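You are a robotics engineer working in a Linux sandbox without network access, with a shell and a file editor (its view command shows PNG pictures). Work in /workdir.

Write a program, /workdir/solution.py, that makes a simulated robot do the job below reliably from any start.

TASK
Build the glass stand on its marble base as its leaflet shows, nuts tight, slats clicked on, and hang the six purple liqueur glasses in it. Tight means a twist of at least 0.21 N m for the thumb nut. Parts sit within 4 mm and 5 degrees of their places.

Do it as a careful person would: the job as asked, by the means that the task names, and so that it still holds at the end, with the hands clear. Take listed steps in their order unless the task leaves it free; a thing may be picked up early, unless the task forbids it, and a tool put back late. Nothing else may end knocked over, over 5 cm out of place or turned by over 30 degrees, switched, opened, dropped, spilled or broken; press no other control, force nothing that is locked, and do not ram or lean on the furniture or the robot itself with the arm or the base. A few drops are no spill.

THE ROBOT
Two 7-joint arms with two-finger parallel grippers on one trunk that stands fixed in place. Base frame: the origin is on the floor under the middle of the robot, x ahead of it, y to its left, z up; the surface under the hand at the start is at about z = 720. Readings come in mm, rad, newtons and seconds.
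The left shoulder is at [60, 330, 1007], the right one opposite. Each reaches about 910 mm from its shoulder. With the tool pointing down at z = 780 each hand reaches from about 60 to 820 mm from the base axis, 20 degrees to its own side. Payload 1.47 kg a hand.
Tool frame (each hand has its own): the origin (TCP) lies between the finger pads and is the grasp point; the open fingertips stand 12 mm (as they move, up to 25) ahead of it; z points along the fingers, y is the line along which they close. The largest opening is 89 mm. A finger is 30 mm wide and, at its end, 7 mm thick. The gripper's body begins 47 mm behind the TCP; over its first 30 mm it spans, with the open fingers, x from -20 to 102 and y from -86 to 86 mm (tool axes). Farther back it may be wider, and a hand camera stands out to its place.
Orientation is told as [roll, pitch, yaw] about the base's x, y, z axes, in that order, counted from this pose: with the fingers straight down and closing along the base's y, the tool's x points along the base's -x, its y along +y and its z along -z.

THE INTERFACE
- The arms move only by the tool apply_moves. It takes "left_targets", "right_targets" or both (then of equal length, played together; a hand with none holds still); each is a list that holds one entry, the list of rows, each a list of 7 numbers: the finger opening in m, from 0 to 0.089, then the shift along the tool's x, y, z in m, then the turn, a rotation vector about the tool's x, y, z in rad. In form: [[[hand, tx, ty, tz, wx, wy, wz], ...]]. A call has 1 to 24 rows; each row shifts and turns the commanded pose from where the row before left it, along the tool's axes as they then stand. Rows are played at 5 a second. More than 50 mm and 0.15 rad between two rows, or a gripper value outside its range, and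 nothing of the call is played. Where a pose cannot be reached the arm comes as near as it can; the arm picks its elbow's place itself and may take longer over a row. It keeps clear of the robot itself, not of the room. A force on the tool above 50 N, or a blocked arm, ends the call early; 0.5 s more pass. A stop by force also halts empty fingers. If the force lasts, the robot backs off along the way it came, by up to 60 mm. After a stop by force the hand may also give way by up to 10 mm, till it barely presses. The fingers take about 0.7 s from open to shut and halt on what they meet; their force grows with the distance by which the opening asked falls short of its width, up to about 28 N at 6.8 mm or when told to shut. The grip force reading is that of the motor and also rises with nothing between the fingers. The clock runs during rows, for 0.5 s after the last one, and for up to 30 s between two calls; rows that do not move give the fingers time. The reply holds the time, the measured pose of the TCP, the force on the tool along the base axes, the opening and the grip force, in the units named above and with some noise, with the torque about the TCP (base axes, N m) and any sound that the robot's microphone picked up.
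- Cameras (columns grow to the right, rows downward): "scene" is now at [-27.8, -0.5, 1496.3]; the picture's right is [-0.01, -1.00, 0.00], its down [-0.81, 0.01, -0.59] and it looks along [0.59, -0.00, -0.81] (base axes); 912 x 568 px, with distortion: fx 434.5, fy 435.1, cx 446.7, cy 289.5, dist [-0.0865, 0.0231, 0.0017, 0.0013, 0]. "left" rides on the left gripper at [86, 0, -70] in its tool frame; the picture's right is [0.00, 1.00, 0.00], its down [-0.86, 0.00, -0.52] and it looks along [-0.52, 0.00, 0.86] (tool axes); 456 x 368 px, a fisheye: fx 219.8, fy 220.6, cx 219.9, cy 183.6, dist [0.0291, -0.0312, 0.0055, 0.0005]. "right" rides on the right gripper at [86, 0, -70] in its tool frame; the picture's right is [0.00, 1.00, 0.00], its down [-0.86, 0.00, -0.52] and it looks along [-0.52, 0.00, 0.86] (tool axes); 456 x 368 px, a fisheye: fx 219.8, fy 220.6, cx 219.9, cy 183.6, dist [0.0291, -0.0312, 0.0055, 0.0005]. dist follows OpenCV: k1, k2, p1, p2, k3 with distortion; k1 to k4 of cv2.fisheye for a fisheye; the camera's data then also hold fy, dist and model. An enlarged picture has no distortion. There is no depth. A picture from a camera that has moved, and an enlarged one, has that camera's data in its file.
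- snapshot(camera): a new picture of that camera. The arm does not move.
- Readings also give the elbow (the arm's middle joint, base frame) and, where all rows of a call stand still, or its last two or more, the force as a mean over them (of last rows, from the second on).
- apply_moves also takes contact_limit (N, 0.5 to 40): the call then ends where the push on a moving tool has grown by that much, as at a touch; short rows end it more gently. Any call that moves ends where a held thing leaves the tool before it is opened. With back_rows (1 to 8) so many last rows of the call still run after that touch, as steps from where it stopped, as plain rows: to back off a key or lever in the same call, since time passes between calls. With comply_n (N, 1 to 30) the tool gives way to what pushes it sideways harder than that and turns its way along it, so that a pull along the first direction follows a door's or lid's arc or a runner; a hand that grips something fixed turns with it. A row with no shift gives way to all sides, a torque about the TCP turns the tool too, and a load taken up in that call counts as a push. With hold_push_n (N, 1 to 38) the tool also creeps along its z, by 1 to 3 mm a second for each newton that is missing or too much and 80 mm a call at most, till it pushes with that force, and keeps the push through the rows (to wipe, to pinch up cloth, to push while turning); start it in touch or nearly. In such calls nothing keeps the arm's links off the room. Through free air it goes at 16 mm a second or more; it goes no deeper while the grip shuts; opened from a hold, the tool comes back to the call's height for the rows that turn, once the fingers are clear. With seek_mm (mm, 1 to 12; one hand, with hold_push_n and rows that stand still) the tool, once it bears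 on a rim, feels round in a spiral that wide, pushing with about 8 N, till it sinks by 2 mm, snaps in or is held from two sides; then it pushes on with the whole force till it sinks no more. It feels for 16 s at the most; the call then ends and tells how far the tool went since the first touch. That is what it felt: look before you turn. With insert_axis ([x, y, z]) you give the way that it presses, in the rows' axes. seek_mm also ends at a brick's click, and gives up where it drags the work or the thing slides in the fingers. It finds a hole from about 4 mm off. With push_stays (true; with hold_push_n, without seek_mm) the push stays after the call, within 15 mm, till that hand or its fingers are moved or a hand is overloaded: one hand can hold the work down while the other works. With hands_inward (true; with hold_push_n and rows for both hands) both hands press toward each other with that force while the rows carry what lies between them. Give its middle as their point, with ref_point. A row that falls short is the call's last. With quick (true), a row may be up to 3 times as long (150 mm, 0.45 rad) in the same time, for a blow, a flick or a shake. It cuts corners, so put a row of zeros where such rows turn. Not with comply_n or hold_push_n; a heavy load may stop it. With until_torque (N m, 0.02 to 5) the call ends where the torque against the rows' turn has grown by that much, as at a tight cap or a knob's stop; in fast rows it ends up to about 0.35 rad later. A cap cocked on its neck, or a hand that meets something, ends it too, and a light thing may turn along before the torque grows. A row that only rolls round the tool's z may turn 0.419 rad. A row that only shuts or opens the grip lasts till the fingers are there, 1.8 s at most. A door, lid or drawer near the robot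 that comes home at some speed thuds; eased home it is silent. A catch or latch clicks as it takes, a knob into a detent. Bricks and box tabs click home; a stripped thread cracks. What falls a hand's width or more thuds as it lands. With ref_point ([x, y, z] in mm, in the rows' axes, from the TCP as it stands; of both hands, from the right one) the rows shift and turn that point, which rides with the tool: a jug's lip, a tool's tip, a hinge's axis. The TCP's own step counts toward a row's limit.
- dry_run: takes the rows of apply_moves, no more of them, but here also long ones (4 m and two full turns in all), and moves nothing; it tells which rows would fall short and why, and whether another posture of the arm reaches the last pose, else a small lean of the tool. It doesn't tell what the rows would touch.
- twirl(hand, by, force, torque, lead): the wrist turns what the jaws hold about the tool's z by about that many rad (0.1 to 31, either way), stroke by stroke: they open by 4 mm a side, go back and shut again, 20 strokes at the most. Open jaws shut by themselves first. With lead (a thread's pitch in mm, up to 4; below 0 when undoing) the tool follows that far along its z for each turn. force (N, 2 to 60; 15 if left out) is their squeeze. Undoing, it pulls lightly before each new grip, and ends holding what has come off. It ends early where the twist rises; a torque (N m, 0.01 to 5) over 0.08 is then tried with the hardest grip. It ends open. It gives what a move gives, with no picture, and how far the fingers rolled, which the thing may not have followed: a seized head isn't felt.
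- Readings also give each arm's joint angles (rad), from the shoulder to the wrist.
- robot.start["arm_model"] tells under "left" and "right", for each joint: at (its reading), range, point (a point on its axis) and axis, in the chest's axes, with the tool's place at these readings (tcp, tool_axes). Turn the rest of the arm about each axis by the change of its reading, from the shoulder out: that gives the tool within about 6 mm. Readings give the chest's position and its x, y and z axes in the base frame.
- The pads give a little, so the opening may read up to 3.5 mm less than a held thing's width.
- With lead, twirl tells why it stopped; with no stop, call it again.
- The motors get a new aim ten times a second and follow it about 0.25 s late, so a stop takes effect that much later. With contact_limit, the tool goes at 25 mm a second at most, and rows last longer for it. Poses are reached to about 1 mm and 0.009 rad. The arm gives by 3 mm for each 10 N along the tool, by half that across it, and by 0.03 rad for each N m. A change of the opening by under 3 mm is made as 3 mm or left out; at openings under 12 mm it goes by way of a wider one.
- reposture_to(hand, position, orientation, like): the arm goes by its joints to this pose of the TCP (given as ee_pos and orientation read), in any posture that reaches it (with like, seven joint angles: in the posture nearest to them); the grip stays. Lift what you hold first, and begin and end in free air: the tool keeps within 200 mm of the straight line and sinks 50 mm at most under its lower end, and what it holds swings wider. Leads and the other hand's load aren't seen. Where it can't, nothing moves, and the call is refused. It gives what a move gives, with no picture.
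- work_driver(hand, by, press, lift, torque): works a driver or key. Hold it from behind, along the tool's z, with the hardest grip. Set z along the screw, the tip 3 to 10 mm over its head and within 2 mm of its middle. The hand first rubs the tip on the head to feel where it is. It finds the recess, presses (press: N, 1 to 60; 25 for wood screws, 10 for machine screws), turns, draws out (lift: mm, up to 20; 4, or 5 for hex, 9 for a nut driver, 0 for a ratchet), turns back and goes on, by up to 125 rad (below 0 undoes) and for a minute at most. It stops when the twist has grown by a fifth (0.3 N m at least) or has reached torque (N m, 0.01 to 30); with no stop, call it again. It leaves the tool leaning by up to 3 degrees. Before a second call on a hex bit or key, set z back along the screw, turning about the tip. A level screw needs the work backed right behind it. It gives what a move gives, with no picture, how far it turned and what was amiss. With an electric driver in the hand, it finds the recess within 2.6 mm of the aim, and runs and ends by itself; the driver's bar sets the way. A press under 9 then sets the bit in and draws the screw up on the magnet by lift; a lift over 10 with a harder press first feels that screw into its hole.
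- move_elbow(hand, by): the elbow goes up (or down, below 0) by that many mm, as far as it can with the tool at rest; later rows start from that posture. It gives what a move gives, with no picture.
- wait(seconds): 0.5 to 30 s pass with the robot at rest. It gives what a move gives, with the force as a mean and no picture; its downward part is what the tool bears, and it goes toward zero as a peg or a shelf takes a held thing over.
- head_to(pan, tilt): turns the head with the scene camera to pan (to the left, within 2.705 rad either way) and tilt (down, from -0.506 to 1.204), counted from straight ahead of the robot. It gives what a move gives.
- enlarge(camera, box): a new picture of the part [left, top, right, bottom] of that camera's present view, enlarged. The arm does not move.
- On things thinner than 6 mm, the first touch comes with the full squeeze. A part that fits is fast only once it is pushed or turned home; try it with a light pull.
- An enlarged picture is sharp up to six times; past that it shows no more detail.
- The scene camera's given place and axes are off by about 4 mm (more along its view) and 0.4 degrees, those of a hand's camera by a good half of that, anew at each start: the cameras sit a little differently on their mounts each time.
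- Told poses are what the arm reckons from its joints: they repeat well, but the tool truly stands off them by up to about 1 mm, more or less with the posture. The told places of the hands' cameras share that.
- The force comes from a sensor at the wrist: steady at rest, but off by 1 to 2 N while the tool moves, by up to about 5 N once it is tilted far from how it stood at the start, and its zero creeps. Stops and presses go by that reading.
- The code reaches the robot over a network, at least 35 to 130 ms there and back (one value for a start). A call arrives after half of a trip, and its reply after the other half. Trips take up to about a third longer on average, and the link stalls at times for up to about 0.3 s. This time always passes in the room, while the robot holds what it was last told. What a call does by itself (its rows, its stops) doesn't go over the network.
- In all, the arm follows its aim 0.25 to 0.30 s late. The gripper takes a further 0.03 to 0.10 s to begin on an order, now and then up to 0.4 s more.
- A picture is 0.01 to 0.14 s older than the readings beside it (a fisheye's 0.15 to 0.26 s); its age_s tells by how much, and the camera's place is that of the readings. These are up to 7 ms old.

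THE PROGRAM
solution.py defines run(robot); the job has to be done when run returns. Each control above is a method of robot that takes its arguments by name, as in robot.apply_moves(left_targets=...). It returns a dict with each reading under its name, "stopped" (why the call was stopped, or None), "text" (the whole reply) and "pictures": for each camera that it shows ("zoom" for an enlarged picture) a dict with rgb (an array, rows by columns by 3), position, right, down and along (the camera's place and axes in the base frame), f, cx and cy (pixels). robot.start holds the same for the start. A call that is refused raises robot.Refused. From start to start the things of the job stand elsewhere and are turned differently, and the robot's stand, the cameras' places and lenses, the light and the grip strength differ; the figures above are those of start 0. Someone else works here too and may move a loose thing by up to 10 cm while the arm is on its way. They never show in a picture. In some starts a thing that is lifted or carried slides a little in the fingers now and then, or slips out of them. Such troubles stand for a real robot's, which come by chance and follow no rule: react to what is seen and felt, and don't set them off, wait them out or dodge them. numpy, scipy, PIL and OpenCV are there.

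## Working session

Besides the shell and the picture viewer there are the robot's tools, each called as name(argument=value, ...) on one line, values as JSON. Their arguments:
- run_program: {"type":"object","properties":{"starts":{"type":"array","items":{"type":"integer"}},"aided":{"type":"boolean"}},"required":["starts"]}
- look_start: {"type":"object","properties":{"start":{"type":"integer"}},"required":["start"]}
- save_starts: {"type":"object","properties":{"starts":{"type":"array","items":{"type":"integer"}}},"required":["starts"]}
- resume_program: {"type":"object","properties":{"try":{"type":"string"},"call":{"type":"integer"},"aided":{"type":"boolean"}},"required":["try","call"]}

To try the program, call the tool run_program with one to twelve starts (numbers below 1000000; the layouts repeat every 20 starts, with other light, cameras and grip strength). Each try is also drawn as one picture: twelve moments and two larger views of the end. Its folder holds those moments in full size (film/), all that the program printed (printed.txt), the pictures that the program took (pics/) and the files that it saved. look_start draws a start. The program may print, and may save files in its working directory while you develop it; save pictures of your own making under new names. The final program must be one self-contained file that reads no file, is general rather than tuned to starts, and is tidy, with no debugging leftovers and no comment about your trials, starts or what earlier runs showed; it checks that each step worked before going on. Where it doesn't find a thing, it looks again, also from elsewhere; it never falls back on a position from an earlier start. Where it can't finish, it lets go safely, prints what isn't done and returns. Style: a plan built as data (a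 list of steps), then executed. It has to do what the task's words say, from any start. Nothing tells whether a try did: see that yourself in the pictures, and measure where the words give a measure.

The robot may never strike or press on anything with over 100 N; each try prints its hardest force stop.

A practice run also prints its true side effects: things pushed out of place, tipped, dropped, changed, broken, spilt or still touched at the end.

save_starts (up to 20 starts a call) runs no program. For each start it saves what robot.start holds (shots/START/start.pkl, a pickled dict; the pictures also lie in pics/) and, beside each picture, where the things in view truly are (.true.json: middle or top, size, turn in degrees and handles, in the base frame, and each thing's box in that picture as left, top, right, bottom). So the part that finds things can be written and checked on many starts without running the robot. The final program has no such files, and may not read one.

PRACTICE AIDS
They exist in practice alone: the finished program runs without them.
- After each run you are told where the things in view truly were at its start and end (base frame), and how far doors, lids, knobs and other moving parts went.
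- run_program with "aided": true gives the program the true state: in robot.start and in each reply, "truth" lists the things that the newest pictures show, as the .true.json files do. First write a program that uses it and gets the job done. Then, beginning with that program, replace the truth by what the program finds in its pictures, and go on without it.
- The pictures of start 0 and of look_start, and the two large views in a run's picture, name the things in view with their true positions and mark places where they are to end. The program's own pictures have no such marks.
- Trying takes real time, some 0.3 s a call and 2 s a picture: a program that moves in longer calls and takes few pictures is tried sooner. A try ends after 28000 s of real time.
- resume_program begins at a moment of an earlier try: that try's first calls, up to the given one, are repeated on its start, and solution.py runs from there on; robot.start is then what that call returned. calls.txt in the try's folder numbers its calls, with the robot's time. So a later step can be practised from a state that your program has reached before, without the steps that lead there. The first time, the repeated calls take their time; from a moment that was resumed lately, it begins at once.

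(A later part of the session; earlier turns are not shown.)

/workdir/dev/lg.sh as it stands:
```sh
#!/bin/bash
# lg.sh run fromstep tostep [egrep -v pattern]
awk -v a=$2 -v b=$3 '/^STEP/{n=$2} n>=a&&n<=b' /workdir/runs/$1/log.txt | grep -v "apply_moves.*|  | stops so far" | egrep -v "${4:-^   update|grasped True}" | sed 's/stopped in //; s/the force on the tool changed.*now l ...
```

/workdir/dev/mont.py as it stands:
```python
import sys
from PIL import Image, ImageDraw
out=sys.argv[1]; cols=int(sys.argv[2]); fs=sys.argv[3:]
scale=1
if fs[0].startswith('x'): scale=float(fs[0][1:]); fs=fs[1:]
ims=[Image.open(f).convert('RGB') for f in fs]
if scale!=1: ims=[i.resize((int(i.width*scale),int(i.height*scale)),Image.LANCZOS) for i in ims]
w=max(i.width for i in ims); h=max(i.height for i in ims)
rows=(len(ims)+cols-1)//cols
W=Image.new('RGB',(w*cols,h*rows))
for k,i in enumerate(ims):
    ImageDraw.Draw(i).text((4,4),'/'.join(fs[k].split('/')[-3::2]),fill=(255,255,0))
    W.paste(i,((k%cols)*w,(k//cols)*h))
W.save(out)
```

run_program(starts=[40,41,43,44,45,46,47,50,52,54,57,59])

```text
start 40: the program ran to its end; ended at 1250 s after 807 calls; force stops 0; side effects: none; picture: runs/026_start40/film.png
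truly, at the start (base frame, mm): 
truly, at the end (base frame, mm): marble base middle [547.0, -12.0, 740.0], turned -87.0 degrees; square post middle [665.0, -6.0, 811.0], turned -179.0 degrees; square post middle [429.0, -17.0, 811.0], turned -179.0 degrees; cross beam middle [547.0, -11.0, 868.0], turned -87.0 degrees; purple liqueur glass middle [498.0, -64.0, 826.0], turned 70.0 degrees; purple liqueur glass middle [550.0, -60.0, 826.0], turned 92.0 degrees; purple liqueur glass middle [601.0, -56.0, 826.0], turned 162.0 degrees; purple liqueur glass middle [545.0, 36.0, 826.0], turned 138.0 degrees; purple liqueur glass middle [494.0, 32.0, 826.0], turned -177.0 degrees; purple liqueur glass middle [597.0, 39.0, 826.0], turned 127.0 degrees; thumb nut middle [665.0, -6.0, 877.0], turned 67.0 degrees; thumb nut middle [429.0, -17.0, 877.0], turned 130.0 degrees; hanger slat middle [573.0, -10.0, 881.0], turned 93.0 degrees; hanger slat middle [625.0, -8.0, 881.0], turned -87.0 degrees; hanger slat middle [470.0, -15.0, 881.0], turned 93.0 degrees; hanger slat middle [521.0, -13.0, 881.0], turned -87.0 degrees
Trying to stand the far post in its socket: the post slipped out of the fingers.
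The stand is built and the six glasses hang in it.
END call 807 t 1250 real 1520

start 41: the program ran to its end; ended at 1074 s after 737 calls; force stops 0; side effects: none; picture: runs/026_start41/film.png
truly, at the start (base frame, mm): 
truly, at the end (base frame, mm): marble base middle [380.0, 67.0, 740.0], turned -88.0 degrees; square post middle [262.0, 63.0, 811.0], turned -90.0 degrees; square post middle [498.0, 71.0, 811.0], turned -179.0 degrees; cross beam middle [380.0, 67.0, 868.0], turned -88.0 degrees; purple liqueur glass middle [431.0, 115.0, 826.0], turned 69.0 degrees; purple liqueur glass middle [330.0, 16.0, 826.0], turned 137.0 degrees; purple liqueur glass middle [434.0, 18.0, 826.0], turned 154.0 degrees; purple liqueur glass middle [327.0, 113.0, 826.0], turned 160.0 degrees; purple liqueur glass middle [379.0, 114.0, 826.0], turned 109.0 degrees; purple liqueur glass middle [382.0, 17.0, 826.0], turned 153.0 degrees; thumb nut middle [498.0, 71.0, 877.0], turned -80.0 degrees; thumb nut middle [262.0, 63.0, 877.0], turned -21.0 degrees; hanger slat middle [406.0, 67.0, 881.0], turned -88.0 degrees; hanger slat middle [354.0, 66.0, 881.0], turned 92.0 degrees; hanger slat middle [458.0, 69.0, 881.0], turned -88.0 degrees; hanger slat middle [302.0, 64.0, 881.0], turned -88.0 degrees
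The stand is built and the six glasses hang in it.
END call 737 t 1074 real 1316

start 43: the program ran to its end; ended at 1128 s after 766 calls; force stops 0; side effects: none; picture: runs/026_start43/film.png
truly, at the start (base frame, mm): 
truly, at the end (base frame, mm): marble base middle [466.0, -38.0, 740.0], turned 90.0 degrees; square post middle [348.0, -38.0, 811.0], turned -92.0 degrees; square post middle [584.0, -38.0, 811.0], turned -92.0 degrees; cross beam middle [467.0, -38.0, 868.0], turned -90.0 degrees; purple liqueur glass middle [467.0, -85.0, 826.0], turned -170.0 degrees; purple liqueur glass middle [519.0, -83.0, 826.0], turned 90.0 degrees; purple liqueur glass middle [415.0, -86.0, 826.0], turned 90.0 degrees; purple liqueur glass middle [415.0, 10.0, 826.0], turned 143.0 degrees; purple liqueur glass middle [518.0, 10.0, 826.0], turned 137.0 degrees; purple liqueur glass middle [467.0, 9.0, 826.0], turned 129.0 degrees; thumb nut middle [584.0, -38.0, 877.0], turned 156.0 degrees; thumb nut middle [348.0, -38.0, 877.0], turned -54.0 degrees; hanger slat middle [493.0, -38.0, 881.0], turned -90.0 degrees; hanger slat middle [441.0, -38.0, 881.0], turned -90.0 degrees; hanger slat middle [389.0, -38.0, 881.0], turned 90.0 degrees; hanger slat middle [545.0, -37.0, 881.0], turned -90.0 degrees
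Trying to set the far nut on its stud: the nut slipped out of the fingers.
The stand is built and the six glasses hang in it.
END call 766 t 1128 real 1359

start 44: the program ran to its end; ended at 1043 s after 731 calls; force stops 0; side effects: none; picture: runs/026_start44/film.png
truly, at the start (base frame, mm): 
truly, at the end (base frame, mm): marble base middle [462.0, 143.0, 740.0], turned -91.0 degrees; square post middle [580.0, 140.0, 811.0], turned -93.0 degrees; square post middle [344.0, 146.0, 811.0], turned 177.0 degrees; cross beam middle [462.0, 142.0, 868.0], turned -91.0 degrees; purple liqueur glass middle [461.0, 92.0, 826.0], turned 95.0 degrees; purple liqueur glass middle [515.0, 189.0, 826.0], turned 95.0 degrees; purple liqueur glass middle [513.0, 91.0, 826.0], turned 141.0 degrees; purple liqueur glass middle [409.0, 94.0, 826.0], turned 99.0 degrees; purple liqueur glass middle [412.0, 191.0, 826.0], turned 141.0 degrees; purple liqueur glass middle [464.0, 189.0, 826.0], turned 107.0 degrees; thumb nut middle [580.0, 140.0, 877.0], turned -86.0 degrees; thumb nut middle [344.0, 146.0, 877.0], turned -55.0 degrees; hanger slat middle [540.0, 140.0, 881.0], turned 89.0 degrees; hanger slat middle [488.0, 142.0, 881.0], turned -92.0 degrees; hanger slat middle [384.0, 144.0, 881.0], turned -91.0 degrees; hanger slat middle [436.0, 143.0, 881.0], turned -92.0 degrees
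The stand is built and the six glasses hang in it.
END call 731 t 1043 real 1277

start 45: the program ran to its end; ended at 1190 s after 768 calls; force stops 0; side effects: none; picture: runs/026_start45/film.png
truly, at the start (base frame, mm): 
truly, at the end (base frame, mm): marble base middle [525.0, -15.0, 740.0], turned -95.0 degrees; square post middle [642.0, -26.0, 811.0], turned -97.0 degrees; square post middle [407.0, -4.0, 811.0], turned 173.0 degrees; cross beam middle [525.0, -16.0, 868.0], turned -95.0 degrees; purple liqueur glass middle [521.0, -66.0, 826.0], turned 128.0 degrees; purple liqueur glass middle [468.0, -61.0, 826.0], turned 112.0 degrees; purple liqueur glass middle [573.0, -71.0, 826.0], turned 107.0 degrees; purple liqueur glass middle [580.0, 26.0, 826.0], turned 166.0 degrees; purple liqueur glass middle [529.0, 31.0, 826.0], turned 143.0 degrees; purple liqueur glass middle [477.0, 36.0, 826.0], turned 152.0 degrees; thumb nut middle [642.0, -26.0, 877.0], turned 91.0 degrees; thumb nut middle [407.0, -4.0, 877.0], turned 89.0 degrees; hanger slat middle [499.0, -14.0, 881.0], turned 85.0 degrees; hanger slat middle [603.0, -23.0, 881.0], turned -95.0 degrees; hanger slat middle [551.0, -18.0, 881.0], turned 85.0 degrees; hanger slat middle [447.0, -9.0, 881.0], turned -95.0 degrees
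Trying to find the kit: the marble base is not to be seen.
The stand is built and the six glasses hang in it.
END call 768 t 1190 real 1422

start 46: the program ran to its end; ended at 1154 s after 799 calls; force stops 0; side effects: none; picture: runs/026_start46/film.png
truly, at the start (base frame, mm): 
truly, at the end (base frame, mm): marble base middle [486.0, 33.0, 740.0], turned -90.0 degrees; square post middle [604.0, 33.0, 811.0], turned 178.0 degrees; square post middle [368.0, 34.0, 811.0], turned 178.0 degrees; cross beam middle [486.0, 33.0, 868.0], turned 90.0 degrees; purple liqueur glass middle [434.0, -15.0, 826.0], turned 103.0 degrees; purple liqueur glass middle [486.0, -15.0, 826.0], turned 96.0 degrees; purple liqueur glass middle [538.0, -16.0, 826.0], turned 120.0 degrees; purple liqueur glass middle [538.0, 81.0, 826.0], turned 112.0 degrees; purple liqueur glass middle [435.0, 81.0, 826.0], turned 118.0 degrees; purple liqueur glass middle [486.0, 81.0, 826.0], turned 152.0 degrees; thumb nut middle [604.0, 33.0, 877.0], turned -54.0 degrees; thumb nut middle [368.0, 34.0, 877.0], turned -84.0 degrees; hanger slat middle [460.0, 33.0, 881.0], turned -90.0 degrees; hanger slat middle [564.0, 33.0, 881.0], turned 90.0 degrees; hanger slat middle [512.0, 33.0, 881.0], turned -90.0 degrees; hanger slat middle [408.0, 33.0, 881.0], turned -90.0 degrees
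The arm keeps its posture.
The stand is built and the six glasses hang in it.
END call 799 t 1154 real 1358

start 47: the program ran to its end; ended at 1070 s after 761 calls; force stops 0; side effects: none; picture: runs/026_start47/film.png
truly, at the start (base frame, mm): 
truly, at the end (base frame, mm): marble base middle [481.0, -60.0, 740.0], turned -90.0 degrees; square post middle [599.0, -60.0, 811.0], turned 88.0 degrees; square post middle [363.0, -59.0, 811.0], turned -92.0 degrees; cross beam middle [482.0, -60.0, 868.0], turned -90.0 degrees; purple liqueur glass middle [534.0, -110.0, 826.0], turned 82.0 degrees; purple liqueur glass middle [482.0, -109.0, 826.0], turned 90.0 degrees; purple liqueur glass middle [429.0, -109.0, 826.0], turned 134.0 degrees; purple liqueur glass middle [533.0, -12.0, 826.0], turned 176.0 degrees; purple liqueur glass middle [430.0, -12.0, 826.0], turned -176.0 degrees; purple liqueur glass middle [481.0, -12.0, 826.0], turned 149.0 degrees; thumb nut middle [599.0, -60.0, 877.0], turned -55.0 degrees; thumb nut middle [363.0, -59.0, 877.0], turned 126.0 degrees; hanger slat middle [560.0, -60.0, 881.0], turned -90.0 degrees; hanger slat middle [508.0, -60.0, 881.0], turned 90.0 degrees; hanger slat middle [456.0, -60.0, 881.0], turned 90.0 degrees; hanger slat middle [404.0, -60.0, 881.0], turned 90.0 degrees
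The arm keeps its posture.
The arm keeps its posture.
The stand is built and the six glasses hang in it.
END call 761 t 1070 real 1340

start 50: the program ran to its end; ended at 1269 s after 845 calls; force stops 0; side effects: none; picture: runs/026_start50/film.png
truly, at the start (base frame, mm): 
truly, at the end (base frame, mm): marble base middle [539.0, -10.0, 740.0], turned -91.0 degrees; square post middle [421.0, -8.0, 811.0], turned 177.0 degrees; square post middle [657.0, -12.0, 811.0], turned 178.0 degrees; cross beam middle [539.0, -10.0, 868.0], turned 89.0 degrees; purple liqueur glass middle [540.0, 37.0, 826.0], turned 156.0 degrees; purple liqueur glass middle [591.0, -59.0, 826.0], turned 96.0 degrees; purple liqueur glass middle [539.0, -60.0, 826.0], turned 115.0 degrees; purple liqueur glass middle [592.0, 38.0, 826.0], turned 157.0 degrees; purple liqueur glass middle [486.0, -58.0, 826.0], turned 150.0 degrees; purple liqueur glass middle [489.0, 38.0, 826.0], turned 157.0 degrees; thumb nut middle [657.0, -12.0, 877.0], turned 6.0 degrees; thumb nut middle [421.0, -8.0, 877.0], turned 123.0 degrees; hanger slat middle [513.0, -10.0, 881.0], turned -91.0 degrees; hanger slat middle [565.0, -11.0, 881.0], turned 89.0 degrees; hanger slat middle [617.0, -12.0, 881.0], turned 89.0 degrees; hanger slat middle [461.0, -9.0, 881.0], turned -91.0 degrees
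The stand is built and the six glasses hang in it.
END call 845 t 1269 real 1496

start 52: the program ran to its end; ended at 1161 s after 767 calls; force stops 0; side effects: none; picture: runs/026_start52/film.png
truly, at the start (base frame, mm): 
truly, at the end (base frame, mm): marble base middle [528.0, -27.0, 740.0], turned -87.0 degrees; square post middle [646.0, -20.0, 811.0], turned 92.0 degrees; square post middle [411.0, -34.0, 811.0], turned -88.0 degrees; cross beam middle [529.0, -28.0, 868.0], turned -86.0 degrees; purple liqueur glass middle [578.0, 23.0, 826.0], turned 169.0 degrees; purple liqueur glass middle [532.0, -77.0, 826.0], turned 118.0 degrees; purple liqueur glass middle [584.0, -75.0, 826.0], turned 136.0 degrees; purple liqueur glass middle [480.0, -82.0, 826.0], turned 131.0 degrees; purple liqueur glass middle [474.0, 17.0, 826.0], turned 147.0 degrees; purple liqueur glass middle [526.0, 20.0, 826.0], turned 139.0 degrees; thumb nut middle [411.0, -34.0, 877.0], turned -80.0 degrees; thumb nut middle [646.0, -20.0, 877.0], turned -20.0 degrees; hanger slat middle [607.0, -23.0, 881.0], turned 94.0 degrees; hanger slat middle [555.0, -26.0, 881.0], turned 93.0 degrees; hanger slat middle [503.0, -29.0, 881.0], turned 94.0 degrees; hanger slat middle [451.0, -33.0, 881.0], turned 94.0 degrees
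The stand is built and the six glasses hang in it.
END call 767 t 1161 real 1371

start 54: the program ran to its end; ended at 1126 s after 792 calls; force stops 0; side effects: none; picture: runs/026_start54/film.png
truly, at the start (base frame, mm): 
truly, at the end (base frame, mm): marble base middle [500.0, -14.0, 740.0], turned -92.0 degrees; square post middle [382.0, -11.0, 811.0], turned -93.0 degrees; square post middle [619.0, -17.0, 811.0], turned -93.0 degrees; cross beam middle [501.0, -15.0, 868.0], turned -92.0 degrees; purple liqueur glass middle [552.0, -66.0, 826.0], turned 178.0 degrees; purple liqueur glass middle [500.0, -65.0, 826.0], turned 89.0 degrees; purple liqueur glass middle [448.0, -62.0, 826.0], turned 114.0 degrees; purple liqueur glass middle [554.0, 31.0, 826.0], turned 156.0 degrees; purple liqueur glass middle [502.0, 32.0, 826.0], turned 144.0 degrees; purple liqueur glass middle [451.0, 34.0, 826.0], turned 157.0 degrees; thumb nut middle [619.0, -17.0, 877.0], turned -26.0 degrees; thumb nut middle [382.0, -11.0, 877.0], turned -84.0 degrees; hanger slat middle [579.0, -17.0, 881.0], turned 88.0 degrees; hanger slat middle [527.0, -16.0, 881.0], turned 89.0 degrees; hanger slat middle [475.0, -14.0, 881.0], turned 88.0 degrees; hanger slat middle [423.0, -13.0, 881.0], turned -92.0 degrees
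The stand is built and the six glasses hang in it.
END call 792 t 1126 real 1379

start 57: the program ran to its end; ended at 320 s after 167 calls; force stops 0; side effects: none; picture: runs/026_start57/film.png
truly, at the start (base frame, mm): 
truly, at the end (base frame, mm): 
Trying to lay the beam on the studs: the beam lies where no hand can take it.
Trying to lay the beam on the studs: the beam lies where no hand can take it.
Trying to lay the beam on the studs: the beam lies where no hand can take it.
Trying to lay the beam on the studs: the beam lies where no hand can take it.
Trying to lay the beam on the studs: the beam lies where no hand can take it.
Not done: lay the beam on the studs; set the far nut on its stud; tighten the far nut; set the near nut on its stud; tighten the near nut; click on slat 1; click on slat 2; click on slat 3; click on slat 4; hang glass 1 on the right; hang glass 2 on the right; hang glass 3 on the right; hang glass 1 on the left; hang glass 2 on the left; hang glass 3 on the left; check the glasses.
END call 167 t 320 real 460

start 59: the program ran to its end; ended at 1260 s after 839 calls; force stops 0; side effects: none; picture: runs/026_start59/film.png
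truly, at the start (base frame, mm): 
truly, at the end (base frame, mm): marble base middle [457.0, 84.0, 740.0], turned -91.0 degrees; square post middle [575.0, 82.0, 811.0], turned 87.0 degrees; square post middle [339.0, 87.0, 811.0], turned 177.0 degrees; cross beam middle [457.0, 84.0, 868.0], turned -91.0 degrees; purple liqueur glass middle [508.0, 33.0, 826.0], turned -179.0 degrees; purple liqueur glass middle [456.0, 34.0, 826.0], turned 89.0 degrees; purple liqueur glass middle [406.0, 132.0, 826.0], turned 92.0 degrees; purple liqueur glass middle [510.0, 130.0, 826.0], turned 151.0 degrees; purple liqueur glass middle [404.0, 37.0, 826.0], turned 156.0 degrees; purple liqueur glass middle [457.0, 131.0, 826.0], turned 129.0 degrees; thumb nut middle [575.0, 82.0, 877.0], turned -175.0 degrees; thumb nut middle [339.0, 87.0, 877.0], turned 125.0 degrees; hanger slat middle [535.0, 83.0, 881.0], turned 89.0 degrees; hanger slat middle [483.0, 84.0, 881.0], turned -91.0 degrees; hanger slat middle [431.0, 85.0, 881.0], turned -91.0 degrees; hanger slat middle [379.0, 86.0, 881.0], turned 89.0 degrees
Trying to set the far nut on its stud: something is in the way.
The arm keeps its posture.
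The arm keeps its posture.
The arm keeps its posture.
The arm keeps its posture.
The stand is built and the six glasses hang in it.
END call 839 t 1260 real 1511
```

```bash
cd /workdir && mkdir -p data/src026 && cp src/*.py data/src026/ && W=260 dev/lg.sh 026_start57 4 5 XXX | head -32; grep -h REFUSED runs/026*/log.txt | cut -c1-330
```

```text
STEP 4 stand the near post in its socket  call 57 t 78 real 134
   joints left [ 0.93  0.68 -0.62  1.45  0.41  1.14 -2.9 ]
      #61 reposture_to  [499.7, 309.2, 1018.8] F [-0.2, 0.0, 0.0] w 33.1 |  | 
   UNWIND [ 500.  309. 1019.] [ 1.23 -0.29 -1.06  2.02 -0.26  1.27 -0.97] -> [ 0.13 -0.13 -0.08  2.04 -0.01  1.23 -1.18]
   update d18 b(486,-67)83 g(417,243)80* g(491,246)75* g(571,235)69* g(498,157)48* g(376,159)95 g(302,48)90 n(619,291)85* n(346,279)88 p(508,311)88* s(527,-239)91 s(434,-191)90 s(739,-227)87 s(321,-174)86
   grasp left post (507.9 310.9|0.325) tool (507.9 310.9 829.8|0 0 1.896) room 21.2 play 9 wrist 1.94
   close (507.9 310.9|0.325) -> (507.5 311.6|0.316) q0.69 d19
   hold  (0.5 -0.5 109.4|0.002 .005 1.571) -> (1.4 -0.9 109.5|0.007 .019 1.571) q0.93 d20
   grasped True w 23.9
   hold  (1.4 -0.9 109.5|0.007 .019 1.571) -> (1.0 -0.3 109.4|0.006 .018 1.571) q0.86 d21
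   locate True (498.2 47.6|-.008) -> (497.5 47.1|-.007) q0.98 d[22]
   hold  (1.0 -0.3 109.4|0.006 .018 1.571) -> (0.7 -0.3 109.4|0.005 .018 1.571) q0.83 d23
   aim  (497.5 47.1|-.007) -> (498.0 47.5|-.007) q0.96 d[24]
      #89  cont=4 [379.0, 47.9, 867.6] F [0.0, 0.0, -0.9] w 23.9 | row 4 (left hand): TOUCH | 
      #90  hold=12 seek=3 [380.5, 47.8, 849.1] F [-0.3, 0.3, 0.8] w 23.9 | row 8 (left hand): it sank and bears again, or is held from two sides | the left tool went since the first touch: [1.0, 0.4, -18.7]
      #91  hold=12 [381.0, 47.3, 849.3] F [-3.1, 3.2, 10.4] w 23.9 |  | 
   seated  (381.0 47.3 849.3|0.007 -.010 -.009) home (378.8 48.2 849.4|0.005 -.018 -.007)
   measure (380.0 48.4 740.0|0 0 -.007) -> (379.7 48.5 740.0|0 .006 -.009) q0.83 d[25]
STEP 5 lay the beam on the studs  call 95 t 134 real 206
   joints left [ 0.54 -0.04  0.19  2.33 -0.01  0.85 -2.42]
   update d26 b(488,-67)93* g(417,243)80 g(491,246)75 g(571,235)69 g(498,157)48 g(376,159)95 g(302,48)90 n(619,291)85 n(346,279)88 s(436,-191)94* s(527,-239)91 s(739,-227)87 s(321,-174)86
   grasp right beam (488.0 -66.5|0.032) tool (488.0 -66.5 748.8|0 0 .032) room 14.0 play 9 wrist 0.52
   close (488.0 -66.5|0.032) -> (484.4 -48.4|0.047) q0.73 d27
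   update d28 b(433,-51)94* g(417,243)80 g(491,246)75 g(571,235)69 g(498,157)48 g(376,159)95 g(302,48)90 n(619,291)85 n(346,279)88 s(437,-191)94* s(527,-239)91 s(739,-227)87 s(321,-174)86
   grasped False w 32.7
   update d29 b(433,-51)96* g(303,48)96* g(417,243)80 g(491,246)75 g(571,235)69 g(498,157)48 g(376,159)95 n(619,291)85 n(346,279)88 s(323,-174)85* s(436,-191)77* s(527,-239)91 s(739,-227)87
   SET ASIDE beam (433.2 -51.0|0.047)
   update d30 b(433,-51)96* g(303,48)97* g(417,243)80 g(491,246)75 g(571,235)69 g(498,157)48 g(376,159)95 n(619,291)85 n(346,279)88 s(323,-174)86* s(436,-191)79* s(527,-239)91 s(739,-227)87
Trying to lay the beam on the studs: the beam lies where no hand can take it.
   locate True (498.0 47.5|-.007) -> (497.5 47.1|-.006) q0.92 d[31]
   locate True (497.5 47.1|-.006) -> (498.4 47.0|-.007) q0.92 d[32]
   update d33 b(432,-51)86* g(570,236)98* g(497,156)97* g(377,159)94* g(490,247)90* g(416,245)89* g(303,48)89* n(617,292)91* n(347,279)85* s(528,-239)89* s(435,-191)87* s(740,-227)87* s(322,-174)87*
      #199 REFUSED reposture_to it found no way there; nothing moved [0.5851159678438345, 0.0, 0.0, 1.714, 0.0, 1.314, -2.754] [493.3, -43.0, 1019.5]
      #121 REFUSED reposture_to it found no way there; nothing moved [0.5710181295823699, 0.0, 0.0, 1.794, 0.0, 1.297, -2.386] [479.3, -60.7, 1022.8]
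      #169 REFUSED reposture_to it found no way there; nothing moved [0.46492261879179125, 0.0, 0.0, 1.698, 0.0, 1.335, -1.913] [525.4, -96.6, 1021.0]
      #587 REFUSED reposture_to it found no way there; nothing moved [0.6531613425000216, 0.0, 0.0, 1.36, 0.0, 1.723, -0.548] [472.6, 14.2, 1118.7]
      #629 REFUSED reposture_to it found no way there; nothing moved [0.7115295369408079, 0.0, 0.0, 1.389, 0.0, 1.667, -0.541] [453.2, -9.1, 1117.7]
      #669 REFUSED reposture_to it found no way there; nothing moved [0.7811615196441482, 0.0, 0.0, 1.559, 0.0, 1.56, -0.667] [403.6, -10.8, 1117.8]
      #715 REFUSED reposture_to it found no way there; nothing moved [0.3297918511293118, 0.0, 0.0, 1.574, 0.0, 1.583, -1.061] [510.1, 175.9, 1118.6]
```

```bash
cd /workdir && grep -h -B4 -A8 "slipped out of the fingers\.$" runs/026_start4[03]/log.txt | grep -v "^   update" | cut -c1-190; grep -B6 -A3 "something is in the way\.$" runs/026_start59/log.txt | cut -c1-220;  W=200 dev/lg.sh 026_start45 1 1; python dev/st.py 026
```

```text
   grasp left post (457.8 247.1|-0.535) tool (457.8 247.1 829.8|0 0 1.036) room 17.0 play 9 wrist 1.24
   close (457.8 247.1|-0.535) -> (458.3 248.1|-0.527) q0.77 d13
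      #51   [458.2, 248.1, 860.1] F [0.1, -0.1, -0.4] w 14.8 | row 3 (left hand): the held thing left the tool | 
   grasped the post slipped out of the fingers w 32.8
Trying to stand the far post in its socket: the post slipped out of the fingers.
   locate True (544.5 -12.7|0.046) -> (544.0 -12.1|0.050) q0.91 d[14]
   locate True (544.0 -12.1|0.050) -> (544.4 -11.7|0.047) q0.95 d[15]
   grasp left post (456.9 244.6|-0.526) tool (456.9 244.6 829.8|0 0 1.045) room 16.6 play 9 wrist 1.26
   close (456.9 244.6|-0.526) -> (457.2 245.9|-0.514) q0.74 d20
--
   grasp right nut (228.2 -4.7|0.144) tool (228.2 -4.7 750.6|0 0 0.144) room 28.5 play 9 wrist 0.95
   close (228.2 -4.7|0.144) -> (227.8 -3.6|0.018) q0.97 d36
   grasped the nut slipped out of the fingers w 37.1
Trying to set the far nut on its stud: the nut slipped out of the fingers.
   locate True (465.5 -38.8|-.005) -> (465.6 -38.1|-.004) q0.92 d[37]
   locate True (465.6 -38.1|-.004) -> (465.3 -39.5|-.006) q0.90 d[38]
   grasp left nut (236.8 50.5|-0.199) tool (236.8 50.5 750.6|0 0 -0.199) room 9.6 play 9 wrist 0.81
   close (236.8 50.5|-0.199) -> (235.9 50.9|0.004) q0.95 d43
   grasped False w 37.1
   update d44 g(496,268)85* g(414,197)93 g(417,252)86 g(420,329)80 g(360,266)100 g(279,182)88 n(599,311)91* s(384,-151)88 s(299,-130)80 s(448,-176)75 s(535,-182)96
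   grasp left nut (598.5 310.9|0.169) tool (598.5 310.9 750.6|0 0 -2.449) room 6.9 play 9 wrist 3.87
   close (598.5 310.9|0.169) -> (599.4 310.4|0.028) q0.99 d45
      #206  cont=5.0 [598.9, 310.1, 767.5] F [0.1, 0.0, 0.2] w 37.1 | row 2 (left hand): TOUCH | 
   grasped something is in the way w 37.1
Trying to set the far nut on its stud: something is in the way.
   locate True (455.4 84.4|-.017) -> (455.4 83.9|-.017) q0.84 d[46]
   locate True (455.4 83.9|-.017) -> (456.5 84.5|-.018) q0.93 d[47]
   update d48 g(414,197)97* g(421,328)95* g(496,268)93* g(280,184)91* g(418,251)87* g(361,267)83* n(258,258)87* n(598,309)72* s(536,-181)95* s(450,-174)91* s(386,-150)87* s(302,-128)83*
STEP 1 find the kit  call 12 t 8 real 14
   joints left [ 2.15 -0.59 -1.65  1.86 -0.61  1.29 -1.85]
   locate False None -> None q0.44 d[5]
Trying to find the kit: the marble base is not to be seen.
   locate True None -> (523.1 -18.8|-.095) q0.89 d[6]
      #21 reposture_to  [455.6, -7.9, 1020.1] F [-0.1, -0.1, -0.1] w 88.9 |  | 
   UNWIND [ 456.   -8. 1020.] [ 2.75 -0.41 -1.82  1.7  -0.41  1.36 -2.14] -> [ 0.51  0.15  0.21  1.72 -0.03  1.28 -2.41]
   locate True (523.1 -18.8|-.095) -> (523.0 -15.2|-.091) q0.98 d[7]
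   locate True (523.0 -15.2|-.091) -> (522.8 -15.2|-.091) q0.90 d[11]
   locate True (522.8 -15.2|-.091) -> (522.9 -14.9|-.091) q0.97 d[12]
026_start40 slat 2 hold  (-0.3 -0.2 32.9|0.003 .001 3.141) -> (-0.2 -0.3 37.8|0.002 .037 3.141) q0.95 d71
026_start41 post 2 hold  (-0.2 -0.1 109.5|0.003 .005 .002) -> (1.0 -0.1 113.2|0.002 .021 .002) q0.95 d21
026_start41 slat 1 hold  (0.3 0.2 33.0|-.002 -.002 -3.137) -> (0.0 0.4 38.2|-.003 -.004 -3.138) q0.88 d71
026_start41 slat 2 hold  (0.2 0.1 33.6|0 .008 -3.140) -> (0.2 0.2 37.6|-.002 .021 -3.140) q0.90 d80
026_start41 glass 2 hold  (0.4 0.7 123.6|-.004 .004 1.051) -> (0.3 0.5 128.4|-.003 .004 1.051) q0.82 d104
026_start44 post 1 hold  (-1.2 -0.1 109.8|0.002 -.007 1.575) -> (-3.5 -0.5 114.9|0.006 -.030 1.575) q0.77 d20
026_start44 post 2 hold  (-3.5 -0.5 114.9|0.006 -.030 1.575) -> (-0.7 -0.6 109.1|0.008 .003 1.575) q0.91 d21
first post 24 [ 0.4   -0.15   0.05   0.001  0.01   0.93 ] [0.734 0.379 1.052 0.003 0.008 0.072] minq 0.72
first beam 11 [ 0.  -0.2  0.2  0.   0.   0.9] [0.121 0.605 0.427 0.004 0.002 0.025] minq 0.85
first nut 24 [-0.2    0.2    0.35   0.     0.002  0.995] [0.221 0.39  0.336 0.001 0.001 0.012] minq 0.95
first slat 45 [-0.2   -0.1    0.3    0.     0.001  0.91 ] [0.342 0.367 0.887 0.002 0.008 0.038] minq 0.78
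first glass 69 [-0.2    0.     0.1    0.001  0.     0.84 ] [0.386 0.277 0.279 0.003 0.003 0.05 ] minq 0.72
later post 48 [0.    0.05  0.    0.    0.001 0.91 ] [0.5   0.251 1.223 0.001 0.006 0.032] minq 0.83
later beam 22 [-0.05  0.    0.    0.    0.    0.88] [0.084 0.203 0.064 0.002 0.001 0.025] minq 0.84
later nut 46 [-0.1 -0.1  0.1  0.   0.   1. ] [0.23  0.21  0.444 0.001 0.001 0.008] minq 0.95
later slat 89 [0.   0.   0.   0.   0.   0.92] [0.185 0.206 0.687 0.001 0.005 0.032] minq 0.80
later glass 135 [0.   0.   0.   0.   0.   0.88] [0.235 0.26  0.456 0.001 0.001 0.059] minq 0.75
seat post 24 [ 1.3  -0.35 -0.4 ] [0.41  0.457 0.385] 
seat beam 11 [ 0.8  0.4 -0.2] [0.311 0.333 0.512] 
seat nut 22 [ 0.35 -0.2   6.7 ] [0.314 0.307 0.414] 
seat slat 44 [ 0.65  1.6  -0.6 ] [0.317 0.985 0.792] 
seat glass 66 [ 0.   -0.3   7.55] [0.425 0.396 0.95 ] 
meas post 24 [-0.05   0.2   -0.1    0.001  0.006  0.77 ] [0.324 0.316 0.421 0.003 0.003 0.043] minq 0.69
meas beam 11 [ 0.7    0.4   -0.5    0.003 -0.001  0.92 ] [0.3   0.319 0.292 0.002 0.002 0.014] minq 0.90
meas nut 22 [ 0.5    0.25  -0.95   0.002  0.     0.99 ] [0.528 0.606 0.489 0.003 0.002 0.01 ] minq 0.96
meas slat 44 [ 0.4    0.    -0.5    0.     0.005  0.96 ] [0.25  0.418 0.495 0.003 0.003 0.02 ] minq 0.92
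meas glass 132 [-0.1  -0.8   0.4   0.    0.    0.79] [0.551 0.924 0.391 0.004 0.003 0.041] minq 0.67
```

```bash
cd /workdir && W=150 dev/lg.sh 026_start45 14 20 "update|grasp|close|joints|hold" | head -50; W=150 dev/lg.sh 026_start45 3 13 "update|grasp|close|joints|hold|#|STEP|locate" 
```

```text
STEP 14 hang glass 1 on the right  call 522 t 853 real 1053
   locate True (524.3 -16.4|-.095) -> (524.5 -17.3|-.090) q0.77 d[96]
   aim  (524.5 -17.3|-.090) -> (524.8 -18.1|-.086) q0.69 d[98]
      #560  cont=4 [572.0, -71.3, 901.5] F [0.5, 0.6, 0.6] w 35.3 | row 5 (left hand): TOUCH | 
   seated  (572.0 -71.3 901.5|0.004 -.002 1.487) home (572.2 -71.0 894.0|0.006 -.002 1.485)
   measure (572.5 -70.4 770.8|0 0 -.086) -> (572.8 -72.2 770.8|-.003 -.005 -.086) q0.80 d[99]
STEP 15 hang glass 2 on the right  call 564 t 915 real 1118
   locate True (524.8 -18.1|-.086) -> (524.5 -17.1|-.091) q0.77 d[104]
   aim  (524.5 -17.1|-.091) -> (524.8 -17.8|-.087) q0.79 d[106]
      #598  cont=4 [520.7, -67.2, 901.2] F [0.4, 0.7, 0.6] w 35.6 | row 5 (left hand): TOUCH | 
   seated  (520.7 -67.2 901.2|0.007 -.003 1.485) home (520.3 -66.5 894.6|0.003 -.008 1.485)
   measure (520.6 -65.6 770.8|0 0 -.087) -> (520.3 -66.4 770.8|0.002 .001 -.087) q0.74 d[107]
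STEP 16 hang glass 3 on the right  call 602 t 967 real 1180
   locate True (524.8 -17.8|-.087) -> (524.5 -17.2|-.091) q0.76 d[112]
   aim  (524.5 -17.2|-.091) -> (525.0 -17.0|-.092) q0.78 d[114]
      #638  cont=4 [468.4, -61.1, 901.6] F [0.3, 1.1, 0.3] w 35.6 | row 4 (left hand): TOUCH | 
   seated  (468.4 -61.1 901.6|-.003 -.002 1.482) home (468.6 -60.3 894.0|-.006 -.003 1.479)
   measure (468.8 -60.0 770.8|0 0 -.092) -> (467.5 -61.7 770.7|0.006 .005 -.092) q0.77 d[115]
STEP 17 hang glass 1 on the left  call 642 t 1020 real 1238
   locate True (525.0 -17.0|-.092) -> (525.1 -17.6|-.089) q0.57 d[120]
   aim  (525.1 -17.6|-.089) -> (525.1 -17.2|-.089) q0.74 d[122]
      #674  cont=4 [581.3, 24.7, 901.6] F [0.7, 0.5, 0.3] w 35.6 | row 4 (left hand): TOUCH | 
   seated  (581.3 24.7 901.6|0 -.005 1.487) home (580.9 25.3 893.9|0.001 -.002 1.486)
   measure (581.1 26.0 770.8|0 0 -.089) -> (580.1 24.8 771.3|-.002 .002 -.089) q0.83 d[123]
STEP 18 hang glass 2 on the left  call 678 t 1070 real 1293
   locate True (525.1 -17.2|-.089) -> (525.0 -17.3|-.090) q0.56 d[128]
   aim  (525.0 -17.3|-.090) -> (524.9 -17.0|-.090) q0.71 d[130]
      #710  cont=4 [529.6, 30.4, 901.8] F [0.7, 0.5, 0.5] w 35.6 | row 4 (left hand): TOUCH | 
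   seated  (529.6 30.4 901.8|-.003 -.007 1.482) home (529.1 31.0 894.7|-.004 -.005 1.484)
   measure (529.2 30.8 770.8|0 0 -.090) -> (530.0 29.6 771.7|-.001 -.010 -.090) q0.83 d[131]
STEP 19 hang glass 3 on the left  call 714 t 1120 real 1353
   locate True (524.9 -17.0|-.090) -> (525.2 -17.1|-.091) q0.55 d[136]
   aim  (525.2 -17.1|-.091) -> (525.3 -17.0|-.091) q0.80 d[138]
      #745  cont=4 [478.2, 35.5, 901.8] F [0.6, 0.6, 0.2] w 35.3 | row 4 (left hand): TOUCH | 
   seated  (478.2 35.5 901.8|0.001 -.007 1.482) home (477.6 36.0 894.0|0.001 -.008 1.480)
   measure (477.8 35.5 770.8|0 0 -.091) -> (476.7 34.7 771.5|-.002 .003 -.091) q0.79 d[139]
STEP 20 check the glasses  call 749 t 1170 real 1407
   measure (572.7 -69.5 770.8|0 0 -.091) -> (572.7 -72.0 770.9|-.005 -.004 -.091) q0.81 d[140]
   measure (520.9 -64.8 770.8|0 0 -.091) -> (520.4 -66.3 770.7|0.001 .001 -.091) q0.75 d[141]
   measure (469.1 -60.1 770.8|0 0 -.091) -> (467.7 -62.2 770.7|0.001 .004 -.091) q0.76 d[142]
   measure (581.4 26.1 770.8|0 0 -.091) -> (580.1 24.6 771.0|-.003 .003 -.091) q0.84 d[143]
   measure (529.6 30.8 770.8|0 0 -.091) -> (529.5 29.6 771.7|-.001 -.007 -.091) q0.83 d[144]
   measure (477.8 35.5 770.8|0 0 -.091) -> (476.8 34.5 771.1|-.004 .004 -.091) q0.82 d[145]
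   aim  (523.0 -15.3|-.091) -> (523.2 -14.8|-.091) q0.97 d[22]
   seated  (640.8 -25.8 849.0|0.001 -.009 -.086) home (639.3 -25.7 849.9|0.002 -.008 -.088)
   measure (640.7 -25.6 740.0|0 0 -.091) -> (640.9 -25.4 739.3|0.002 .009 -.089) q0.77 d[23]
   aim  (522.8 -14.4|-.090) -> (523.3 -14.6|-.089) q0.95 d[30]
   seated  (406.1 -4.3 850.0|-.006 -.013 -.092) home (404.6 -4.0 850.8|-.005 -.013 -.091)
   measure (405.8 -4.1 740.0|0 0 -.089) -> (405.7 -4.0 739.9|0.002 .003 -.091) q0.79 d[31]
   UNWIND [ 550. -156. 1020.] [ 2.41 -0.36 -1.88  1.7  -0.36  1.34 -2.56] -> [ 0.16  0.15  0.2   1.71 -0.03  1.29 -2.8 ]
   aim  (524.2 -16.0|-.092) -> (524.0 -15.8|-.089) q0.84 d[38, 39]
   seated  (524.5 -14.5 881.1|0.007 -.001 -.089) home (523.6 -15.5 881.0|0.004 0 -.087)
   measure (524.0 -15.8 852.0|0 0 -.089) -> (524.8 -14.7 852.1|0.003 -.002 -.090) q0.90 d[40]
   aim  (523.9 -15.1|-.091) -> (523.4 -15.5|-.091) q0.96 d[47]
   seated  (640.0 -27.0 907.7|-.002 -.005 0.431) home (640.1 -26.7 901.2|0.003 -.005 0.430)
      twist 0.18 [0.5 0.7 0.4]
      twist 0.22 [0.5 1.3 0.2]
      twist 0.26 [0.5 0.8 0.3]
      twist 0.29 [2.7 0.7 0.3]
      twist 0.34 [2.5 1.3 0.1]
   measure (640.9 -26.2 870.0|0 0 -.091) -> (641.8 -25.2 868.8|0.003 -.001 -0.234) q0.97 d[48]
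   SEARCH nut
   aim  (524.5 -16.1|-.096) -> (524.0 -15.3|-.096) q0.94 d[58]
   seated  (406.3 -3.9 908.7|-.002 -.002 -.098) home (406.3 -3.7 901.6|-.001 .002 -.096)
      twist 0.21 [0.2 0.1 0.1]
      twist 0.21 [0.4 0.2 0.4]
      twist 0.33 [ 0.3 -0.3  0.4]
      twist 0.34 [ 0.1 -0.2  0.3]
      twist 0.31 [ 0.2 -0.2  0.4]
      twist 0.29 [ 0.  -0.4  0.3]
      twist 0.27 [ 0.3 -0.4  0.3]
      twist 0.24 [ 0.2 -0.3  0.3]
      twist 0.22 [ 0.1 -0.2  0.3]
      twist 0.2 [ 0.4 -0.3  0.4]
      twist 0.16 [ 0.1 -0.2  0.4]
      twist 0.14 [-0.1 -0.3  0.5]
      twist 0.12 [ 0.  -0.3  0.2]
      twist 0.04 [0.2 0.  0.4]
      twist 0.1 [-0.1 -0.1  0.4]
      twist 0.2 [-0.2 -0.1  0.4]
      twist 0.3 [-0.1 -0.1  0.3]
      twist 0.37 [ 0.1 -0.3  0.4]
   measure (406.6 -4.0 870.0|0 0 -.096) -> (406.6 -4.1 869.5|-.002 -.001 -0.282) q1.00 d[59]
   aim  (524.5 -16.0|-.093) -> (524.4 -16.2|-.094) q0.92 d[66]
   seated  (601.9 -22.1 902.7|0.003 -.005 -.093) home (601.6 -23.4 902.9|0.004 -.002 -.093)
   measure (602.0 -23.5 870.0|0 0 -.094) -> (602.4 -23.7 870.1|0 .004 -.092) q0.98 d[67]
   aim  (524.3 -16.1|-.092) -> (524.5 -16.2|-.094) q0.92 d[74]
   seated  (550.4 -20.1 903.5|0.011 -.013 -.084) home (550.5 -18.7 903.4|0.001 -.018 -.091)
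   measure (550.4 -18.7 870.0|0 0 -.094) -> (550.6 -18.6 869.9|0 .004 -.079) q0.98 d[75]
   aim  (524.1 -16.0|-.094) -> (524.2 -16.3|-.093) q0.87 d[82]
   seated  (499.0 -12.0 902.9|0 -.007 -.092) home (498.5 -13.7 903.1|0.002 -.004 -.093)
   measure (498.3 -13.8 870.0|0 0 -.093) -> (498.5 -14.0 869.9|0 .006 -.094) q0.97 d[83]
   aim  (524.3 -16.1|-.095) -> (524.3 -16.4|-.095) q0.91 d[90]
   seated  (446.9 -7.7 903.5|-.005 -.006 -.094) home (446.5 -8.8 903.4|0.001 -.005 -.097)
   measure (446.6 -9.0 870.0|0 0 -.095) -> (447.0 -9.1 870.0|0.001 .004 -.094) q0.98 d[91]
```

```bash
cd /workdir && ls runs/026_start45 | grep -v "^d[0-9]\|^ck"; cat runs/026_start45/printed.txt | cut -c1-200; ls runs/026_start45/film | tail -8; for f in runs/02[56]*/log.txt; do awk '/^STEP/{if(s)print s; s=""} /twist /&&!/#/{s=s" "$2}' $f; done | awk 'NF>7' | cut -c1-200;  for f in runs/02[56]*/log.txt; do grep -c "until\|unti=" $f; done | tr '\n' ' '
```

```text
calls.txt
film
film.png
log.txt
pics
printed.txt
solution.py
Trying to find the kit: the marble base is not to be seen.
The stand is built and the six glasses hang in it.
END call 768 t 1190 real 1422
04_184s.png
05_268s.png
06_416s.png
07_577s.png
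08_749s.png
09_875s.png
10_1029s.png
11_1190s.png
 0.06 0.13 0.16 0.19 0.22 0.25 0.31 0.33
 0.07 0.13 0.16 0.2 0.25 0.29 0.31 0.37
 0.22 0.25 0.23 0.22 0.17 0.12 0.12 0.06 0.13 0.26 0.31 0.33 0.38
 0.15 0.11 0.06 0.14 0.2 0.24 0.27 0.31 0.35
 0.13 0.09 0.19 0.17 0.11 0.08 0.14 0.18 0.22 0.28 0.34
 0.12 0.13 0.15 0.06 0.08 0.1 0.13 0.21 0.22 0.29 0.34
 0.01 0.04 0.07 0.12 0.15 0.2 0.23 0.25 0.32
 0.3 0.28 0.27 0.25 0.24 0.21 0.13 0.14 0.13 0.07 0.01 0.1 0.22 0.32
 0.06 0.05 0.15 0.16 0.22 0.23 0.27 0.31 0.35
 0.08 0.11 0.21 0.25 0.27 0.3 0.34 0.38
 0.08 0.14 0.11 0.11 0.06 0.01 0.14 0.19 0.22 0.25 0.3 0.36
 0.14 0.07 0.1 0.17 0.18 0.25 0.27 0.34
 0.07 0.09 0.14 0.17 0.2 0.17 0.26 0.31 0.26 0.37
 0.18 0.23 0.22 0.18 0.17 0.13 0.06 0.1 0.22 0.27 0.32 0.35
 0.21 0.21 0.33 0.34 0.31 0.29 0.27 0.24 0.22 0.2 0.16 0.14 0.12 0.04 0.1 0.2 0.3 0.37
 0.14 0.16 0.12 0.05 0.11 0.18 0.21 0.25 0.3 0.34
 0.11 0.13 0.19 0.14 0.16 0.15 0.12 0.07 0.04 0.18 0.23 0.28 0.32 0.35
 0.09 0.04 0.18 0.2 0.25 0.26 0.3 0.37
 0.04 0.08 0.13 0.14 0.19 0.24 0.26 0.29 0.37
 0.04 0.05 0.11 0.13 0.17 0.21 0.25 0.3 0.33
 0.15 0.17 0.21 0.23 0.2 0.21 0.21 0.18 0.14 0.08 0.07 0.16 0.26 0.32 0.37
 0.16 0.14 0.07 0.14 0.18 0.23 0.26 0.29 0.35
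 0.23 0.27 0.3 0.31 0.29 0.2 0.24 0.22 0.19 0.17 0.15 0.06 0.09 0.26 0.33
2 2 2 2 2 2 2 2 2 2 2 2 2 2 2 2 0 2 
```

```bash
cd /workdir/runs && python ../dev/mont.py /workdir/view/m.png 3 026_start59/d04[457]* 026_start57/d02[89]* 026_start45/d005*; W=190 ../dev/lg.sh 026_start59 6 6 "locate|hold" | sed -n 3,40p
```

```text
      #157 reposture_to  [567.6, 218.9, 1019.3] F [0.3, -0.1, 0.3] w 33.2 |  | 
   UNWIND [ 568.  219. 1019.] [ 2.25 -0.38 -1.84  1.71 -0.38  1.34 -2.21] -> [ 0.1   0.14  0.12  1.73 -0.01  1.27 -2.47]
   update d35 g(514,214)82* g(416,251)79* g(413,197)79* g(496,268)75* g(360,265)77 g(279,182)88 n(566,220)75* s(384,-151)88 s(299,-130)80 s(448,-176)75 s(535,-182)96
   SET ASIDE glass (514.4 214.4|0)
   update d36 g(416,251)92* g(360,266)87* g(413,196)84* g(496,268)83* g(514,215)70* g(279,182)88 n(566,218)88* s(384,-151)88 s(299,-130)80 s(448,-176)75 s(535,-182)96
   grasp left glass (514.2 214.5|0) tool (514.2 214.5 843.2|0 0 1.571) room 19.2 play 9 wrist 1.82
   close (514.2 214.5|0) -> (514.3 214.5|0) q0.79 d37
   grasped True w 35.7
   update d39 g(360,266)100* g(496,268)85* g(414,196)82* g(417,251)64* g(279,182)88 n(565,220)91* s(384,-151)88 s(299,-130)80 s(448,-176)75 s(535,-182)96
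      #181  cont=2.5 [420.7, 329.8, 843.3] F [0.1, 0.1, 0.5] w 35.7 | row 8 (left hand): TOUCH | 
   put down  (420.5 329.1 873.5|0.002 -.002 0.782)
   update d41 g(414,197)92* g(417,252)85* g(496,268)81* g(420,329)78* g(360,266)100 g(279,182)88 n(566,221)92* s(384,-151)88 s(299,-130)80 s(448,-176)75 s(535,-182)96
   grasp left nut (566.2 220.9|-0.143) tool (566.2 220.9 750.6|0 0 -1.190) room 12.7 play 9 wrist 5.31
   close (566.2 220.9|-0.143) -> (566.3 220.1|0.032) q0.14 d42
   update d43 g(414,197)93* g(417,252)86* g(420,329)80* g(496,268)79* g(360,266)100 g(279,182)88 n(599,311)95* s(384,-151)88 s(299,-130)80 s(448,-176)75 s(535,-182)96
   grasped False w 37.1
   update d44 g(496,268)85* g(414,197)93 g(417,252)86 g(420,329)80 g(360,266)100 g(279,182)88 n(599,311)91* s(384,-151)88 s(299,-130)80 s(448,-176)75 s(535,-182)96
   grasp left nut (598.5 310.9|0.169) tool (598.5 310.9 750.6|0 0 -2.449) room 6.9 play 9 wrist 3.87
   close (598.5 310.9|0.169) -> (599.4 310.4|0.028) q0.99 d45
      #206  cont=5.0 [598.9, 310.1, 767.5] F [0.1, 0.0, 0.2] w 37.1 | row 2 (left hand): TOUCH | 
   grasped something is in the way w 37.1
Trying to set the far nut on its stud: something is in the way.
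   update d48 g(414,197)97* g(421,328)95* g(496,268)93* g(280,184)91* g(418,251)87* g(361,267)83* n(258,258)87* n(598,309)72* s(536,-181)95* s(450,-174)91* s(386,-150)87* s(302,-128)83*
   update d49 g(414,197)96* g(496,268)93* g(279,183)90* g(417,251)86* g(361,266)81* g(421,328)95 n(258,258)91* n(598,309)73* s(536,-182)95* s(450,-174)93* s(386,-150)88* s(302,-128)82*
   update d50 g(414,197)96* g(421,328)92* g(496,268)90* g(280,183)89* g(417,251)87* g(361,266)81* n(258,258)92* n(598,309)74* s(536,-182)95 s(450,-174)93 s(386,-150)88 s(302,-128)82
   update d51 g(414,197)96 g(421,328)92 g(496,268)90 g(280,183)89 g(417,251)87 g(361,266)81 n(258,259)86* n(598,309)74 s(536,-182)95 s(450,-174)93 s(386,-150)88 s(302,-128)82
   grasp left nut (258.2 259.4|0.201) tool (258.2 259.4 750.6|0 0 1.248) room 8.0 play 9 wrist 1.59
   close (258.2 259.4|0.201) -> (257.2 257.8|0.003) q0.97 d52
   grasped True w 28.0
   aim  (457.1 84.1|-.018) -> (457.9 84.4|-.018) q0.66 d[57]
      #242  cont=4 [575.6, 82.1, 908.3] F [0.3, 0.1, 0.7] w 28.0 | row 5 (left hand): TOUCH | 
   seated  (575.7 81.9 908.2|-.001 -.009 0.506) home (575.6 82.2 900.6|-.003 -.005 0.507)
```

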